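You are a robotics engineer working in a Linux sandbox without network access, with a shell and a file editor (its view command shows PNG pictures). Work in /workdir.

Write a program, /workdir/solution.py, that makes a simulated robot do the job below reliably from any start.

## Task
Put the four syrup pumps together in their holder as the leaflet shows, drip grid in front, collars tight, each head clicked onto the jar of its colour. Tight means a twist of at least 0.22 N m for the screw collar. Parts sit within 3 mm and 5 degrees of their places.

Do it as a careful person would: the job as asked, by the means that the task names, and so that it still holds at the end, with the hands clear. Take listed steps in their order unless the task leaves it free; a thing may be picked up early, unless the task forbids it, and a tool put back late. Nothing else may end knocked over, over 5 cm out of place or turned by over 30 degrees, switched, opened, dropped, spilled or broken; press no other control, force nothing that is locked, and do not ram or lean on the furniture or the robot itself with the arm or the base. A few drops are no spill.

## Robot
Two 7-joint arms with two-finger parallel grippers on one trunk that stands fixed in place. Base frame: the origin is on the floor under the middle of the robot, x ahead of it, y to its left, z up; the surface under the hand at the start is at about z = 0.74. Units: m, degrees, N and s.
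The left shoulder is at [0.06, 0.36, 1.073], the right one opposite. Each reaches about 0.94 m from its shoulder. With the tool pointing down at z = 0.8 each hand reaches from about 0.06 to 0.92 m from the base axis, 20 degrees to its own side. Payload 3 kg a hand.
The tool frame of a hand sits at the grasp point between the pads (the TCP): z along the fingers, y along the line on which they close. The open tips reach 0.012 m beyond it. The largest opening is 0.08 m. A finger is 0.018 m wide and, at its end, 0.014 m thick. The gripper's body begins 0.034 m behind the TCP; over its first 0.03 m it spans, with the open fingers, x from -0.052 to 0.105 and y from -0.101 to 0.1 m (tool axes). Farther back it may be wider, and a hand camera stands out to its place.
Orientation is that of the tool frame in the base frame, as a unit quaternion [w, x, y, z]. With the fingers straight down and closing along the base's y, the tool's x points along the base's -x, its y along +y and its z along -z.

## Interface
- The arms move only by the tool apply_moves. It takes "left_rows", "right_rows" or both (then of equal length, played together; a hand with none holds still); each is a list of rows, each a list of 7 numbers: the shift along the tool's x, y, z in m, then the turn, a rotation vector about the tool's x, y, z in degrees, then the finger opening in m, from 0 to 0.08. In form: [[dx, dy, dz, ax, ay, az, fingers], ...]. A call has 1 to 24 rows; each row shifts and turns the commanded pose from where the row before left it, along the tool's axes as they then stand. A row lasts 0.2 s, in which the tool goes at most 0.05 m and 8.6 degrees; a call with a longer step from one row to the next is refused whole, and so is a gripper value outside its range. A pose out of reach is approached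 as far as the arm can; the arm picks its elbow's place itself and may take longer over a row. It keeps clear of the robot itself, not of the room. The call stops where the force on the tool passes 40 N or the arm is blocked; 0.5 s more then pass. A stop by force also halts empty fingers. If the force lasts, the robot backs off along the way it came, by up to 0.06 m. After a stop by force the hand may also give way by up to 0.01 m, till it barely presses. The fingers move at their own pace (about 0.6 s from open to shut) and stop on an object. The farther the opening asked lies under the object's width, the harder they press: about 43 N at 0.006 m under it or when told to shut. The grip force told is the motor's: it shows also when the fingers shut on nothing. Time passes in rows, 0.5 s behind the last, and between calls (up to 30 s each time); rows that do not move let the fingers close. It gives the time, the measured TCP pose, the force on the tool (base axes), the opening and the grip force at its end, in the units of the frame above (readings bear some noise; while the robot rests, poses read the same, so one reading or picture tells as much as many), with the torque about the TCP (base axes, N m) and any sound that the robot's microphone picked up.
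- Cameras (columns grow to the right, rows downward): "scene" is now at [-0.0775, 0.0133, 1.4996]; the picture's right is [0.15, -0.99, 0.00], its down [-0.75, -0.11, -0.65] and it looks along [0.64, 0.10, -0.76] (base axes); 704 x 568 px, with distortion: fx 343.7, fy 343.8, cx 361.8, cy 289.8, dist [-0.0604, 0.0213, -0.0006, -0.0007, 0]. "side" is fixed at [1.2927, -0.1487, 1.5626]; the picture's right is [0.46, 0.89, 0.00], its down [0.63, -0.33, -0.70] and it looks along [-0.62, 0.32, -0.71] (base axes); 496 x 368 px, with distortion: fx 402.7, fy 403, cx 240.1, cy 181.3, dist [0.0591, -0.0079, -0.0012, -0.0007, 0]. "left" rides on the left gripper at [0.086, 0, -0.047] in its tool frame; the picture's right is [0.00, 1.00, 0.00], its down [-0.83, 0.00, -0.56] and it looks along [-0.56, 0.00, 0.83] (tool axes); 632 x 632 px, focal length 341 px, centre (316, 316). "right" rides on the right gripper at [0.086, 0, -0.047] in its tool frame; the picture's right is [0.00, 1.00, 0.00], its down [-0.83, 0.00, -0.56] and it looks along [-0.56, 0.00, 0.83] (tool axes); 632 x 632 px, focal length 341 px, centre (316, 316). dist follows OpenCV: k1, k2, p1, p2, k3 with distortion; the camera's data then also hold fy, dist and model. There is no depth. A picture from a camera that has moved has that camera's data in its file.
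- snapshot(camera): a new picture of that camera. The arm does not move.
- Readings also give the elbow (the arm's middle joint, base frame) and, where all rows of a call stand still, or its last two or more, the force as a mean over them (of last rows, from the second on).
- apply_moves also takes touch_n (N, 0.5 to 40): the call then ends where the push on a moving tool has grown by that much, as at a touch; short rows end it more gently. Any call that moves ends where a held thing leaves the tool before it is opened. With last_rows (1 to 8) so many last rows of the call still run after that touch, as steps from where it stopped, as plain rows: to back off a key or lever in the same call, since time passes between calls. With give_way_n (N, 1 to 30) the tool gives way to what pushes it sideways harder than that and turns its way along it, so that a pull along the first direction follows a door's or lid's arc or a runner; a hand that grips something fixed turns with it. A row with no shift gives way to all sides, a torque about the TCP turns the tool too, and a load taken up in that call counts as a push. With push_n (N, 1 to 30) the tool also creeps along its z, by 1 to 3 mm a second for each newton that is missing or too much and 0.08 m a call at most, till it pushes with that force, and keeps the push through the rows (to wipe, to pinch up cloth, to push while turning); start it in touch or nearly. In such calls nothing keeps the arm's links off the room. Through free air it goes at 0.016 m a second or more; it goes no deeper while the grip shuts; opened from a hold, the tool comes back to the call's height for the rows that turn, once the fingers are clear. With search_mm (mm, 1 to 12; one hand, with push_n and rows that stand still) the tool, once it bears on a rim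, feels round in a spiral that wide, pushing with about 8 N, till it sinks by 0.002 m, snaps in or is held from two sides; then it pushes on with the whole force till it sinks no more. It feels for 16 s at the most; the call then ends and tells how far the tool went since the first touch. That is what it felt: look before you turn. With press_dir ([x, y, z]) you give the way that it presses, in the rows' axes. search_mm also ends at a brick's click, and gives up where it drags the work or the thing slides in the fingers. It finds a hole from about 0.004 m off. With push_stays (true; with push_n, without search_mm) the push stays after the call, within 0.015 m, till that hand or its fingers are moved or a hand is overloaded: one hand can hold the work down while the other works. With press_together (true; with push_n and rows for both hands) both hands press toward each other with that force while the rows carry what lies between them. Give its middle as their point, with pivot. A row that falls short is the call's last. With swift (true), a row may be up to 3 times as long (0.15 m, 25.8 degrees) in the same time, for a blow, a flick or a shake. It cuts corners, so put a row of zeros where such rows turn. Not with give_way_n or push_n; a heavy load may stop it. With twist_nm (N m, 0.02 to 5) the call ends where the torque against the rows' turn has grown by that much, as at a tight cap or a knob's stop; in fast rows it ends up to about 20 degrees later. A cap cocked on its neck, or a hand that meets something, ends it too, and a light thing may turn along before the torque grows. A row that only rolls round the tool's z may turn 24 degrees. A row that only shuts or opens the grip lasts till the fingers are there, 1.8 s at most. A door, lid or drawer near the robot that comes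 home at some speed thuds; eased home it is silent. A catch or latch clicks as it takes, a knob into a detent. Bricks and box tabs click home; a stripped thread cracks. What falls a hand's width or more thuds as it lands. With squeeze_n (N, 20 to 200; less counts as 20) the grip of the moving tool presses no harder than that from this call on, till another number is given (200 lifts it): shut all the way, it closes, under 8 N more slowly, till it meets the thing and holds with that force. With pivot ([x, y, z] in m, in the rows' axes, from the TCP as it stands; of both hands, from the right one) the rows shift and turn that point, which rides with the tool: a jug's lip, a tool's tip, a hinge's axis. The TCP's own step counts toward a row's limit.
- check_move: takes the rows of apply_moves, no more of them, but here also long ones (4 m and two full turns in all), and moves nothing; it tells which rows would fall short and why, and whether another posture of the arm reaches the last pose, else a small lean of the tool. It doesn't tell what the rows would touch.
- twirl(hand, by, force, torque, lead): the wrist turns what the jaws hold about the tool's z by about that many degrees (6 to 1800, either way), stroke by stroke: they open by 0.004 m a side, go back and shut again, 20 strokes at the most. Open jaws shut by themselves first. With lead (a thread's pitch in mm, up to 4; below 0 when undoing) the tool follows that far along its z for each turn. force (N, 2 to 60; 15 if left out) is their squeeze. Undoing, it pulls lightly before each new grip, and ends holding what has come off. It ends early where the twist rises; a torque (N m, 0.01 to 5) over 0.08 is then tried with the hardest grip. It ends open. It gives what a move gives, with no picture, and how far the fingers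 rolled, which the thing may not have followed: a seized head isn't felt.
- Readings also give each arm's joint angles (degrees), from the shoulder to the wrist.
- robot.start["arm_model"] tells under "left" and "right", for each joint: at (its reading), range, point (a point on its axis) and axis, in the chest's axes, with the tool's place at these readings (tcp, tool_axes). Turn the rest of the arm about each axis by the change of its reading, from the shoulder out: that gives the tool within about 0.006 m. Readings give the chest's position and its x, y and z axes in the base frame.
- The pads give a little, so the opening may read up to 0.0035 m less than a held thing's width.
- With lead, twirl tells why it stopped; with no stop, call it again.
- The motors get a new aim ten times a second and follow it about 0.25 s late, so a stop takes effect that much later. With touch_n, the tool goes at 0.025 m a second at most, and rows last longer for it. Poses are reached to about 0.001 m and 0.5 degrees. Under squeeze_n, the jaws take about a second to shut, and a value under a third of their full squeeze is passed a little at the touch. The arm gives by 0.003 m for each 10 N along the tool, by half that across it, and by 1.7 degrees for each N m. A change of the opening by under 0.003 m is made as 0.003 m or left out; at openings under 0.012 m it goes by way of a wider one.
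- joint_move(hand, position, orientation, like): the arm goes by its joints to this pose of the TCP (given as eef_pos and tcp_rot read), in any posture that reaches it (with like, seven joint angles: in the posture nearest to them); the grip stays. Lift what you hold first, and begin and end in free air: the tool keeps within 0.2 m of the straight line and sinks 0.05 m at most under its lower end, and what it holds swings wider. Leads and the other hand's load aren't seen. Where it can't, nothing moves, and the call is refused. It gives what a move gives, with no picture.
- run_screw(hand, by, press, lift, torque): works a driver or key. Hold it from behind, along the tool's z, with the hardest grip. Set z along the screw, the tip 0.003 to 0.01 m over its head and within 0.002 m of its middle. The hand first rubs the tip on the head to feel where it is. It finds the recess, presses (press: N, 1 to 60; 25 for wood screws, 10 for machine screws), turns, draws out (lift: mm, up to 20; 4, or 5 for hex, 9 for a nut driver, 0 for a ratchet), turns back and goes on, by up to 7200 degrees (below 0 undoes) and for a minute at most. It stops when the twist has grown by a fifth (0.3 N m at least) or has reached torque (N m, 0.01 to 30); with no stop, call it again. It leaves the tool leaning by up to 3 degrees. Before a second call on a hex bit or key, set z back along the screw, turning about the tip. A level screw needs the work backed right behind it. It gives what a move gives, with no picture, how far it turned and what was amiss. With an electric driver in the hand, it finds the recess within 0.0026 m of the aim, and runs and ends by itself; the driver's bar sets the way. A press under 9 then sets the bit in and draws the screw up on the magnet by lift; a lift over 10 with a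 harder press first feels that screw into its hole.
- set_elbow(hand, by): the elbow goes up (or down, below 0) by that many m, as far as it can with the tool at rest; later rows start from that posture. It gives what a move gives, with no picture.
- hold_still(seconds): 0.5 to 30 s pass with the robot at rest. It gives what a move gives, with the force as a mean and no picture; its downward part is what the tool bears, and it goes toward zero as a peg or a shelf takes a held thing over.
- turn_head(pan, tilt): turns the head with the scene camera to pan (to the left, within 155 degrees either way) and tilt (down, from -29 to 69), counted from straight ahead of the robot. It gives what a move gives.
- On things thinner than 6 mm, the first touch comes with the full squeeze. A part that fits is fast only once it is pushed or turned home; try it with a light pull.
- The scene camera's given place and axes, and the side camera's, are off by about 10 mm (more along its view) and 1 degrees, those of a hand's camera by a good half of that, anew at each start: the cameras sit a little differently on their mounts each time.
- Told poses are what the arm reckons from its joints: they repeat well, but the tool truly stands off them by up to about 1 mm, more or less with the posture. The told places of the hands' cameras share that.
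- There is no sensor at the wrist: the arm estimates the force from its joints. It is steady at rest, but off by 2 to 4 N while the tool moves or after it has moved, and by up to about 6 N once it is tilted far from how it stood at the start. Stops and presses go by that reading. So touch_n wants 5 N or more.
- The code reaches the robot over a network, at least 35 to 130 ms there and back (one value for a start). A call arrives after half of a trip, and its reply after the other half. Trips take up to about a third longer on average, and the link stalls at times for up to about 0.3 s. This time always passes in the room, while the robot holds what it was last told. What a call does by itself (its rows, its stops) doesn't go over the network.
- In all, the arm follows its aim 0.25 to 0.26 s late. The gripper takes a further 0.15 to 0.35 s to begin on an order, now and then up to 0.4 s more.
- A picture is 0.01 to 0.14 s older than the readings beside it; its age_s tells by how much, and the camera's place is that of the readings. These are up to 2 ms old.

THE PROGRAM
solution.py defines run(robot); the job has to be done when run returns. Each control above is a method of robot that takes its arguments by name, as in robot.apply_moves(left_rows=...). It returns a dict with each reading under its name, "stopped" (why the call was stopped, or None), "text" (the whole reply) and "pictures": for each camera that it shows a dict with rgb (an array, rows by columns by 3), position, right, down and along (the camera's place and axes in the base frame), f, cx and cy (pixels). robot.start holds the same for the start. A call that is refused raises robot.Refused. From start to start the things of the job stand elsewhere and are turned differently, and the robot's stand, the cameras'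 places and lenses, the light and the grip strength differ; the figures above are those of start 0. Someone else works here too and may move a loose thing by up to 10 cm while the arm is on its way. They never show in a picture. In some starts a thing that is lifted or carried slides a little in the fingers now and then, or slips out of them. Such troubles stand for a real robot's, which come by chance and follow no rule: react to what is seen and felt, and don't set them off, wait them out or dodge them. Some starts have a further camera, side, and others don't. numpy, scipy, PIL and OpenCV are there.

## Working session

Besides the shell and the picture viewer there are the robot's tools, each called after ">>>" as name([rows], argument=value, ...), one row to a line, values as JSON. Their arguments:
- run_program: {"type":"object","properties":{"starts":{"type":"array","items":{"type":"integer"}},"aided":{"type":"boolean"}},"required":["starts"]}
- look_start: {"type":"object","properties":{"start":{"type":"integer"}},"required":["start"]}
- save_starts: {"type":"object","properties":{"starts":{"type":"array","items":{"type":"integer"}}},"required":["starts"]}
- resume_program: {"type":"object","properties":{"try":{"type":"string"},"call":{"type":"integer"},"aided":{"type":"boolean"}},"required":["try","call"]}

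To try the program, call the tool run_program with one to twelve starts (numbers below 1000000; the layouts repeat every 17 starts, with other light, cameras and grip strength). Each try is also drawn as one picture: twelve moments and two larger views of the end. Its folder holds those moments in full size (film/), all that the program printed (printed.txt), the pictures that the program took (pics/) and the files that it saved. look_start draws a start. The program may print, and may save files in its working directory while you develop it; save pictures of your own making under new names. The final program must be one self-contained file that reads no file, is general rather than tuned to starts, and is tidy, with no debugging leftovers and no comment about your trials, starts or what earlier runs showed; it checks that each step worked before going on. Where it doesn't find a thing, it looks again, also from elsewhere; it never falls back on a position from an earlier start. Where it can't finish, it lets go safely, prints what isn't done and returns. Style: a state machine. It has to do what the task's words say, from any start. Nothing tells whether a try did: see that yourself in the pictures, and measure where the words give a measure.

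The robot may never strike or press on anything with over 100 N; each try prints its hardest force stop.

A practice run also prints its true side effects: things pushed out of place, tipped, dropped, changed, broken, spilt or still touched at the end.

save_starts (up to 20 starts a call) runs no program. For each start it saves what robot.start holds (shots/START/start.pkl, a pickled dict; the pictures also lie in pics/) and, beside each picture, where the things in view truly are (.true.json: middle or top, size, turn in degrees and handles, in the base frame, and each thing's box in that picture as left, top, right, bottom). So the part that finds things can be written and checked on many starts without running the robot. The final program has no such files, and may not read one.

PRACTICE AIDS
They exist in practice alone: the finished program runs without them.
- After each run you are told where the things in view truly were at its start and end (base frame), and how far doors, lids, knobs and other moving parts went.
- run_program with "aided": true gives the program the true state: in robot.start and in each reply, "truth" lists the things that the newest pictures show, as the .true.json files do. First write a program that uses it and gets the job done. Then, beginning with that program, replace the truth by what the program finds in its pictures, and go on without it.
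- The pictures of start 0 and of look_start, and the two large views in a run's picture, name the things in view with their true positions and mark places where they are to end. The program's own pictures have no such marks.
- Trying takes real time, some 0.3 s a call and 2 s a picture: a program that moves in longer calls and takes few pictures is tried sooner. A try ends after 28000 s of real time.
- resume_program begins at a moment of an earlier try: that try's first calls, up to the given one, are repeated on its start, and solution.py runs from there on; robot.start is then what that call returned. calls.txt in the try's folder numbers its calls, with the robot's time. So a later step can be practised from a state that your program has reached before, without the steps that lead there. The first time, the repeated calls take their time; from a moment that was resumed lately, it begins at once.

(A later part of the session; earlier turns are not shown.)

View /tmp/a.png

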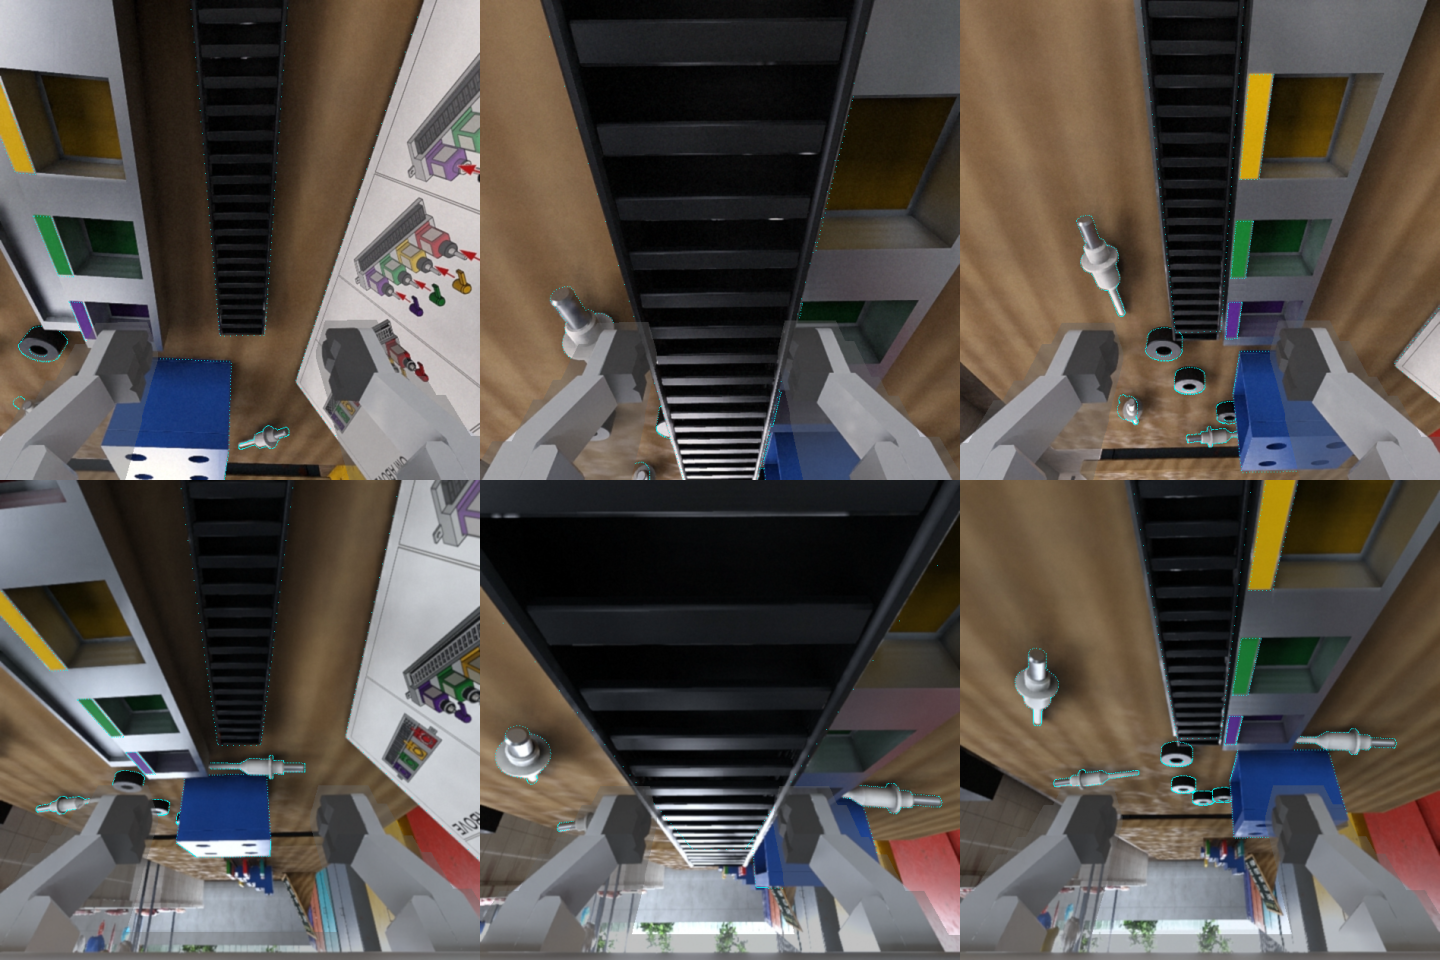

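```bash
cd /workdir; wc -l src/*; cat src/a_geometry.py src/b_vision.py
```

```text
  275 src/a_geometry.py
  196 src/b_vision.py
   61 src/c_calib.py
  217 src/d_search.py
  454 src/e_plan.py
  155 src/f_rig.py
  526 src/g_job.py
 1884 total
"""Assembles four syrup pumps in their holder, in the order of the leaflet.

The hand cameras are calibrated on a survey of the table.  Every thing is found by fitting its
outline to the pictures.  A planner chooses hand, grasp and way from these poses, and a state
machine (class Job) fits one part after the other and checks each before it goes on.
Units are m, N and degrees.  A pose is a 4 x 4 matrix, in the base frame unless said otherwise.
"""
import bisect
import contextlib
import copy
import enum
import functools
import itertools
import math
from dataclasses import dataclass, field, replace

import cv2
import numpy as np
from scipy import ndimage
from scipy.optimize import least_squares
from scipy.spatial import ConvexHull, KDTree
from scipy.spatial.transform import Rotation

HANDS = ("left", "right")
FLAVOURS = ("red", "yellow", "green", "purple")  # the pockets from left to right, seen from the front
TABLE_Z = 0.74
X, Y, Z = np.eye(3)


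# ---------------------------------------------------------------- poses

def make_pose(position=(0, 0, 0), rotation=np.eye(3)):
    pose = np.eye(4)
    pose[:3, :3], pose[:3, 3] = rotation, position
    return pose


def shift(x=0.0, y=0.0, z=0.0):
    return make_pose((x, y, z))


def turn(axis, degrees):
    return make_pose(rotation=cv2.Rodrigues(np.multiply(axis, math.radians(degrees) / math.hypot(*axis)))[0])


def twist(values):
    """The pose for a shift and a rotation vector in radians."""
    return make_pose(values[:3], Rotation.from_rotvec(values[3:]).as_matrix())


def inverse(pose):
    return make_pose(-pose[:3, 3] @ pose[:3, :3], pose[:3, :3].T)


def apply(pose, points):
    return np.asarray(points) @ pose[:3, :3].T + pose[:3, 3]


def unit(vectors):
    vectors = np.asarray(vectors, float)
    return vectors / np.maximum(np.linalg.norm(vectors, axis=-1, keepdims=True), 1e-12)


def distance(a, b):
    return float(np.linalg.norm(a[:3, 3] - b[:3, 3]))


def angle(a, b):
    cosine = (np.trace(a[:3, :3].T @ b[:3, :3]) - 1) / 2
    return math.degrees(math.acos(np.clip(cosine, -1, 1)))


def alike(a, b, length, degrees):
    return distance(a, b) < length and angle(a, b) < degrees


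def lean(pose):
    """How far the pose's z axis leans from straight up."""
    return math.degrees(math.acos(np.clip(pose[2, 2], -1, 1)))


def heading(vector):
    return math.degrees(math.atan2(vector[1], vector[0]))


def blend(a, b, shares):
    """Poses on the straight way from a to b."""
    shares = np.asarray(shares, float)[:, None]
    rotation = Rotation.from_matrix(a[:3, :3].T @ b[:3, :3]).as_rotvec()
    poses = np.tile(np.eye(4), (len(shares), 1, 1))
    poses[:, :3, :3] = a[:3, :3] @ Rotation.from_rotvec(shares * rotation).as_matrix()
    poses[:, :3, 3] = a[:3, 3] + shares * (b[:3, 3] - a[:3, 3])
    return poses


def downward(position, yaw=0.0, pitch=0.0):
    """A tool pose with the fingers down.  At yaw 0 the camera is on the robot's side and a
    positive pitch points the fingers ahead."""
    return make_pose(position) @ turn(Z, yaw) @ turn(Y, 180 - pitch)


# ---------------------------------------------------------------- shapes

class Solid:
    """A convex piece.  Only pieces with a colour are looked for in pictures."""

    def __init__(self, corners, colour=None):
        self.corners, self.colour = np.array(corners, float), colour
        self.low, self.high = self.corners.min(0), self.corners.max(0)
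        self.marking = self.high[2] - self.low[2] < 0.0005  # it stands for a patch on another piece
        size = np.linalg.norm(self.high - self.low)
        hull = ConvexHull(self.corners)
        self.planes = np.unique(hull.equations.round(6), axis=0)
        self.edges = self._sample_edges(hull, np.clip(size / 50, 0.002, 0.008))
        self.cloud = self._sample_faces(hull, np.clip(size / 50, 0.004, 0.010))

    @staticmethod
    def _sample_edges(hull, spacing):
        """Rows of point, direction and the normals of the two faces that meet there."""
        rows, normals = [], hull.equations[:, :3]
        for face, neighbours in enumerate(hull.neighbors):
            for corner, other in enumerate(neighbours):
                if other > face and normals[face] @ normals[other] < 0.9999:
                    a, b = hull.points[np.delete(hull.simplices[face], corner)]
                    count = max(1, round(np.linalg.norm(b - a) / spacing))
                    rows += [(a + (b - a) * (k + 0.5) / count, unit(b - a), normals[face], normals[other])
                             for k in range(count)]
        return np.array(rows)

    @staticmethod
    def _sample_faces(hull, spacing):
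        points = [hull.points]
        for triangle in hull.points[hull.simplices]:
            count = math.ceil(np.linalg.norm(triangle - np.roll(triangle, 1, 0), axis=1).max() / spacing * 1.5)
            i, j = np.triu_indices(count + 1)
            points.append(np.c_[i, j - i, count - j] / count @ triangle)
        points = np.vstack(points)
        first = np.unique(np.round(points / spacing), axis=0, return_index=True)[1]
        return points[np.union1d(first, np.arange(len(hull.points)))]

    def depth(self, points):
        """About how far the points lie inside; below 0 outside."""
        return -(points @ self.planes[:, :3].T + self.planes[:, 3]).max(1)

    def entry(self, eye, points):
        """Where the rays from the eye (0) through the points (1) enter; infinite if they miss."""
        rate = (points - eye) @ self.planes[:, :3].T
        cross = -(self.planes[:, :3] @ eye + self.planes[:, 3]) / np.where(abs(rate) < 1e-12, 1e-12, rate)
        enter = np.where(rate < 0, cross, 0).max(1)
        return np.where(enter < np.where(rate >= 0, cross, np.inf).min(1), enter, np.inf)


def box(xs, ys, zs, colour=None):
    return Solid(list(itertools.product(xs, ys, zs)), colour)


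def lathe(profile, colour=None):
    """A round piece about z, from pairs of height and radius."""
    angles = np.radians(np.arange(0, 360, 15))
    return Solid([(r * 1.004 * math.cos(a), r * 1.004 * math.sin(a), z) for z, r in profile for a in angles], colour)


class Shape:
    """A union of solids."""

    def __init__(self, *solids):
        self.solids = solids
        self.corners = np.vstack([solid.corners for solid in solids])
        self.cloud = np.vstack([solid.cloud for solid in solids])
        self.middle = (self.corners.min(0) + self.corners.max(0)) / 2
        self.radius = np.linalg.norm(self.corners - self.middle, axis=1).max()

    def depth(self, points):
        return np.max([solid.depth(points) for solid in self.solids], axis=0)

    def scatter(self, least, most):
        """Points near the surface that lie between two depths."""
        chance = np.random.default_rng(0)
        skin = np.vstack([chance.choice(part, 300) for solid in self.solids if not solid.marking and solid.colour != "metal"
                          for part in (solid.cloud, solid.corners)])
        points = skin + chance.uniform(-0.012, 0.012, skin.shape)
        depth = self.depth(points)
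        return chance.permutation(points[(least < depth) & (depth < most)])[:110]


# The holder's origin is on the table under the middle of the pockets; its x points to the front.
POCKETS = dict(zip(FLAVOURS, (-0.135, -0.045, 0.045, 0.135)))
FLOOR, BLOCK_TOP, TRAY_MIDDLE = 0.004, 0.032, 0.071
JAR_HALF, JAR_TOP = 0.028, 0.104
GRID_TOP, COLLAR_TOP, HEAD_TOP, STEM_TOP = 0.020, 0.019, 0.028, 0.061


def holder_shape():
    half = 0.029
    ribs = [-0.18, *(y + side * half for y in POCKETS.values() for side in (-1, 1)), 0.18]
    return Shape(
        box((-0.037, 0.101), (-0.18, 0.18), (0, FLOOR)),
        box((-0.037, -half), (-0.18, 0.18), (0, BLOCK_TOP)), box((half, 0.043), (-0.18, 0.18), (0, BLOCK_TOP)),
        *(box((-half, half), ribs[k:k + 2], (0, BLOCK_TOP)) for k in range(0, len(ribs), 2)),
        box((0.097, 0.101), (-0.18, 0.18), (0, 0.012)),
        *(box((0.043, 0.097), (side * 0.166, side * 0.18), (0, 0.012)) for side in (-1, 1)),
        *(box((-0.01, 0.01), (side * 0.18, side * 0.2), (0, 0.007)) for side in (-1, 1)),
        *(box((0.0295, 0.042), (y - half, y + half), (BLOCK_TOP, BLOCK_TOP + 0.0003), colour)
          for colour, y in POCKETS.items()))


def jar_shape(colour):
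    a, b = JAR_HALF, JAR_HALF - 0.0028
    rings = [(b, b, 0), (a, b, 0.0028), (b, a, 0.0028), (a, b, 0.085), (b, a, 0.085), (b, b, 0.088)]
    corners = [(i * x, j * y, z) for x, y, z in rings for i in (-1, 1) for j in (-1, 1)]
    return Shape(Solid(corners, colour), lathe([(0.088, 0.0155), (JAR_TOP, 0.0155)], colour))


def head_shape(colour):
    return Shape(lathe([(0, 0.016), (0.025, 0.016), (HEAD_TOP, 0.013)], colour),
                 box((0.014, 0.0595), (-0.0042, 0.0042), (0.0165, 0.0245), colour),
                 box((0.052, 0.0595), (-0.004, 0.004), (0.010, 0.017), colour))


# Origins: a pump body's in the middle of its chamber, with z toward the stem; the leaflet's in
# the middle of its lower edge; all others' in the middle of their foot.
SHAPES = {
    "holder": holder_shape(),
    "stand": Shape(box((-0.065, 0.065), (-0.065, 0.065), (0, 0.098), "blue")),
    "leaflet": Shape(Solid([(x, y, z) for y in (-0.21, 0.21) for x, z in ((0, 0.003), (-0.15, 0.263), (-0.153, 0.26))],
                           "white"),
                     Solid([(x, y, z) for y in (-0.205, 0.205) for x, z in ((-0.004, 0), (-0.15, 0.25), (-0.16, 0))])),
    "grid": Shape(Solid([(i * x, j * y, z) for i in (-1, 1) for j in (-1, 1) for x, y, z in
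                         ((0.025, 0.165, 0), (0.025, 0.165, 0.018), (0.023, 0.163, GRID_TOP))], "black")),
    "collar": Shape(lathe([(0, 0.022), (0.0175, 0.022)], "black"), lathe([(0.0175, 0.022), (COLLAR_TOP, 0.0205)], "metal"),
                    lathe([(COLLAR_TOP, 0.0094), (COLLAR_TOP + 0.0001, 0.0094)], "black")),
    "body": Shape(lathe([(-0.027, 0.004), (-0.015, 0.011), (0.015, 0.011)], "white"),
                  lathe([(-0.0765, 0.003), (-0.074, 0.004), (-0.027, 0.004)], "white"),
                  lathe([(0.015, 0.016), (0.018, 0.016)], "white"), lathe([(0.018, 0.009), (0.033, 0.009)], "white"),
                  lathe([(0.033, 0.0057), (STEM_TOP, 0.0057)], "metal")),
    "open pads": Shape(*(box((-0.0095, 0.0083), (side * 0.0403, side * 0.0496), (-0.0041, 0.0112), "black")
                         for side in (-1, 1))),
    **{f"{colour} jar": jar_shape(colour) for colour in FLAVOURS},
    **{f"{colour} head": head_shape(colour) for colour in FLAVOURS},
}


@dataclass(eq=False)
class Thing:
    name: str
    pose: np.ndarray = None  # None while its place is not known

    @property
    def shape(self):
        return SHAPES[self.name]

    @property
    def kind(self):
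        return self.name.split()[-1]

    @property
    def middle(self):
        return apply(self.pose, self.shape.middle)


# Boxes in the tool frame, as their lowest and highest corners.
HAND_BOXES = [((-0.023, -0.102, -0.100), (0.023, 0.102, -0.034)),  # palm
              ((-0.027, -0.102, -0.100), (0.027, 0.102, -0.060)),
              ((-0.053, -0.019, -0.100), (-0.023, 0.019, -0.045)),  # plug
              ((0.070, -0.017, -0.095), (0.109, 0.017, -0.044)),  # camera
              ((0.023, -0.017, -0.104), (0.080, 0.017, -0.070)),  # camera bracket
              ((-0.046, -0.046, -0.210), (0.046, 0.046, -0.100)),  # last link
              ((-0.030, -0.095, -0.155), (0.030, 0.095, -0.100))]


def finger_boxes(opening):
    steps = ((0.009, 0.015, 0.004, 0.012), (0.009, 0.018, -0.008, 0.004), (0.0105, 0.0195, -0.013, -0.008),
             (0.0105, 0.022, -0.022, -0.013), (0.0105, 0.0265, -0.036, -0.022))  # half width, thickness, top, bottom
    return [((-half, near, top), (half, near + thick, bottom))
            for half, thick, top, bottom in steps for near in (opening / 2, -opening / 2 - thick)]


# ---------------------------------------------------------------- pictures

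HUES = {"red": (358, 14, 0.42), "yellow": (46, 13, 0.68), "green": (132, 28, 0.33), "purple": (268, 26, 0.33),
        "blue": (219, 17, 0.5)}  # middle and half width of the hue, least saturation
LABELS = ("unseen", "other", "wood", "black", "white", *HUES)


def ramp(values, middle, width):
    return np.clip((values - middle) / width + 0.5, 0, 1)


def likeness(hsv, colour):
    """How well pixels agree with a colour, from 0 to 1."""
    hue, saturation, value = np.moveaxis(hsv, -1, 0)
    if colour in HUES:
        middle, width, least = HUES[colour]
        return (ramp(-abs((hue - middle + 180) % 360 - 180), -width, 8) * ramp(saturation, least, 0.14)
                * ramp(value, 0.1, 0.06))
    if colour == "wood":
        return ramp(-abs(hue - 30), -14, 6) * ramp(-abs(saturation - 0.47), -0.22, 0.08) * ramp(value, 0.13, 0.06)
    neutral = ramp(-saturation * value / (value + 0.08), -0.24, 0.12)
    return neutral * {"black": ramp(-value, -0.27, 0.14), "white": ramp(value, 0.33, 0.16), "metal": 1.0}[colour]


class View:
    """One picture of a hand camera."""

    def __init__(self, picture, hand, tool, opening, mounts):
        self.rgb = cv2.GaussianBlur(picture["rgb"], (0, 0), 0.6)
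        self.hand, self.tool, self.opening, self.mounts = hand, tool, opening, mounts
        axes = np.array([picture["right"], picture["down"], picture["along"]]).T
        self.told = make_pose(picture["position"], Rotation.from_matrix(axes).as_matrix())
        self.focal, self.centre = picture["f"], np.array([picture["cx"], picture["cy"]]) - 0.5
        self.update()

    def update(self):
        """Takes up the calibration and masks out the hand itself."""
        self.pose = self.told @ self.mounts.get(self.hand, np.eye(4))
        border = 5 if self.hand in self.mounts else 35
        self.free = np.ones(self.rgb.shape[:2], np.uint8)
        for low, high in finger_boxes(self.opening) + HAND_BOXES[:1]:
            self.paint(self.free, apply(self.tool, list(itertools.product(*zip(low, high)))), 0)
        self.free = cv2.erode(self.free, np.ones((2 * border + 1, 2 * border + 1), np.uint8))

    def project(self, points):
        local = (points - self.pose[:3, 3]) @ self.pose[:3, :3]
        depth = np.maximum(local[..., 2], 1e-3)
        return local[..., :2] / depth[..., None] * self.focal + self.centre, depth

    def paint(self, image, points, value):
        pixels, depth = self.project(points)
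        if (depth > 0.01).sum() > 2:
            cv2.fillConvexPoly(image, cv2.convexHull(pixels[depth > 0.01].round().astype(np.int32)), value)

    def read(self, image, points):
        """The image's values where the points appear; 0 outside the picture."""
        pixels, depth = self.project(points)
        column, row = np.moveaxis(np.rint(pixels).astype(np.int32), -1, 0)
        inside = (depth > 0.02) & (column >= 0) & (column < image.shape[1]) & (row >= 0) & (row < image.shape[0])
        return image[row * inside, column * inside] * inside

    def flatten(self, image, corner, size):
        """The image's values on a level grid of cells that begins at the corner."""
        lens = np.array([[self.focal, 0, self.centre[0]], [0, self.focal, self.centre[1]], [0, 0, 1]])
        mapping = lens @ self.pose[:3, :3].T @ np.c_[CELL * Y, CELL * X, corner - self.pose[:3, 3]]
        ahead = mapping[2, 0] * np.arange(size[1]) + mapping[2, 1] * np.arange(size[0])[:, None] + mapping[2, 2] > 0.02
        return cv2.warpPerspective(image, mapping, size[::-1], flags=cv2.INTER_NEAREST | cv2.WARP_INVERSE_MAP) * ahead

    def labels(self, known):
        """Each pixel's place in LABELS.  White on the leaflet or a jar tells nothing, and on the
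        holder only what is lighter than its grey counts as white."""
        hsv = cv2.cvtColor(self.rgb.astype(np.float32) / 255, cv2.COLOR_RGB2HSV)
        scores = [np.full(hsv.shape[:2], 0.45, np.float32)] + [likeness(hsv, colour) for colour in LABELS[2:]]
        labels = (np.argmax(scores, axis=0) + 1).astype(np.uint8) * self.free
        white = labels == LABELS.index("white")
        for thing in known:
            if thing.kind in ("leaflet", "jar", "holder"):
                covered = np.zeros_like(labels)
                self.paint(covered, apply(thing.pose, thing.shape.cloud), 1)
                covered = white & (covered > 0)
                if thing.kind != "holder":
                    labels[covered] = LABELS.index("unseen")
                elif covered.any():
                    grey = np.median(hsv[covered, 2])
                    labels[covered & (hsv[..., 2] < 1.15 * grey)] = LABELS.index("other" if grey < 0.65 else "unseen")
        return labels


# ---------------------------------------------------------------- outlines

def outline(view, thing, pose, others):
    """The points of a thing's outline that the view should show: place, direction and colour."""
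    eye = apply(inverse(pose), view.pose[:3, 3])
    edges, colours = [np.zeros((0, 4, 3))], []
    for solid in thing.shape.solids:
        if solid.colour:
            facing = np.einsum("nkj,nj->nk", solid.edges[:, 2:], eye - solid.edges[:, 0]) > 0
            edge = solid.edges[facing[:, 0] != facing[:, 1]]
            edge = edge[view.read(view.free, apply(pose, edge[:, 0])) > 0]
            beside = edge[:, 0] + 0.001 * unit(edge[:, 2] + edge[:, 3])
            for other in thing.shape.solids:
                if other is not solid and other.colour and len(edge):
                    clear = other.entry(eye, beside) > (1 if solid.marking else 1000)
                    edge, beside = edge[clear], beside[clear]
            edges.append(edge)
            colours += [solid.colour] * len(edge)
    edge, colours = np.vstack(edges), np.array(colours)
    points = apply(pose, edge[:, 0])
    outward = unit(np.cross(edge[:, 1], edge[:, 0] - eye))
    outward *= np.sign(np.sum(outward * (edge[:, 2] + edge[:, 3]), axis=1))[:, None]
    shown = ~hidden(view, points, others)
    return points[shown], outward[shown] @ pose[:3, :3].T, colours[shown]


def hidden(view, points, things):
    """Which points lie behind one of the things."""
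    behind, eye = np.zeros(len(points), bool), view.pose[:3, 3]
    rays = unit(points - eye)
    for thing in things:
        near = np.linalg.norm(np.cross(rays, thing.middle - eye), axis=1) < thing.shape.radius
        if near.any():
            local = inverse(thing.pose)
            start, ends = apply(local, eye), apply(local, points[near])
            reach = 1 - 0.004 / np.linalg.norm(ends - start, axis=1)
            behind[near] |= np.any([solid.entry(start, ends) < reach for solid in thing.shape.solids], axis=0)
    return behind


def bare_share(view, thing, others):
    """The share of a thing's place in a view that shows the bare table instead."""
    points = apply(thing.pose, thing.shape.scatter(0.002, 1))
    points = points[(view.read(view.free, points) > 0) & ~hidden(view, points, others)]
    return np.sum(view.read(view.labels([]), points) == LABELS.index("wood")) / (len(points) + 10)


def find_edges(view, points, outward, colours, span):
    """Looks across the outline for the edge of its colour, up to span away.  Gives how far out it
    lies, in m, how clear it is, from 0 to 1, and the size of a pixel there."""
    pixels, depth = view.project(points)
    across = unit((outward @ view.pose[:3, :3])[:, :2])
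    pixel = 0.001 / np.maximum(np.sum((view.project(points + 0.001 * outward)[0] - pixels) * across, axis=1), 0.05)
    reach = np.clip(span / pixel, 2.5, 45)
    steps = np.arange(-math.ceil(reach.max()) - 3, math.ceil(reach.max()) + 4)
    where = (pixels[:, None] + steps[:, None] * across[:, None]).astype(np.float32)
    rgb = cv2.remap(view.rgb, where, None, cv2.INTER_LINEAR, borderMode=cv2.BORDER_REPLICATE).astype(np.float32) / 255
    free = cv2.remap(view.free, where, None, cv2.INTER_NEAREST)
    hsv = cv2.cvtColor(rgb, cv2.COLOR_RGB2HSV)
    like = np.zeros(free.shape)
    for colour in set(colours):
        like[colours == colour] = likeness(hsv[colours == colour], colour)
    slope = np.linalg.norm(rgb[:, 2:] - rgb[:, :-2], axis=2)
    before, here, after = slope[:, 1:-3], slope[:, 2:-2], slope[:, 3:-1]
    inside = np.maximum(like[:, :-6], like[:, 1:-5])
    outside = np.minimum(like[:, 5:-1], like[:, 6:])
    clarity = here / (here + 0.04) * inside * (1 - 0.5 * outside) * free[:, 3:-3] * (here >= np.maximum(before, after))
    far = abs(steps[3:-3]) / reach[:, None]
    best = np.arange(len(points)), (clarity * (1 - 0.3 * far ** 2) * (far <= 1)).argmax(1)
    between = 0.5 * (after - before)[best] / np.maximum((2 * here - before - after)[best], 1e-4)
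    return (steps[3:-3][best[1]] + between.clip(-0.5, 0.5)) * pixel, (clarity * (far <= 1))[best], pixel


@dataclass
class Fit:
    pose: np.ndarray
    quality: float  # the share of the outline in view that is really there
    count: int  # the points of the outline in view


def fit_outline(thing, pose, views, others, freedom, spans=(0.008, 0.005, 0.003, 0.002), frame=None):
    """Moves a pose till the thing's outline lies on the edges in the views.  freedom says how
    far it may go along and about the axes of frame (the base's, at the thing), in m and degrees."""
    frame = make_pose(apply(pose, thing.shape.middle)) if frame is None else frame
    scale = np.r_[freedom[:3], np.radians(freedom[3:])]
    start, change = inverse(frame) @ pose, np.zeros(6)
    for span in spans:
        pose = frame @ twist(change * scale) @ start
        rows = []
        for view in views:
            points, outward, colours = outline(view, thing, pose, others)
            if len(points):
                lever = np.cross(points - apply(frame, change[:3] * scale[:3]), outward)
                rates = np.c_[outward @ frame[:3, :3], lever @ frame[:3, :3]] * scale
                rows.append(np.c_[rates, np.transpose(find_edges(view, points, outward, colours, span))])
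        if not rows:
            return Fit(pose, 0.0, 0)
        rates, (offset, clarity, pixel) = np.vstack(rows)[:, :6], np.vstack(rows)[:, 6:].T
        noise, step = np.hypot(0.0004, 0.7 * pixel), np.zeros(6)
        for width in (span / 2, span / 4, span / 8, 0, 0):
            miss = offset - rates @ step
            weight = 0.1 * clarity / noise ** 2 / (1 + (miss / np.maximum(noise, width)) ** 2)
            step = np.linalg.solve((rates.T * weight) @ rates + np.eye(6), (rates.T * weight) @ offset - change)
        change += step
    found = (abs(offset - rates @ step) < 1.8 * noise) * ramp(clarity, 0.25, 0.3)
    return Fit(frame @ twist(change * scale) @ start, float(found.mean()), len(found))
```

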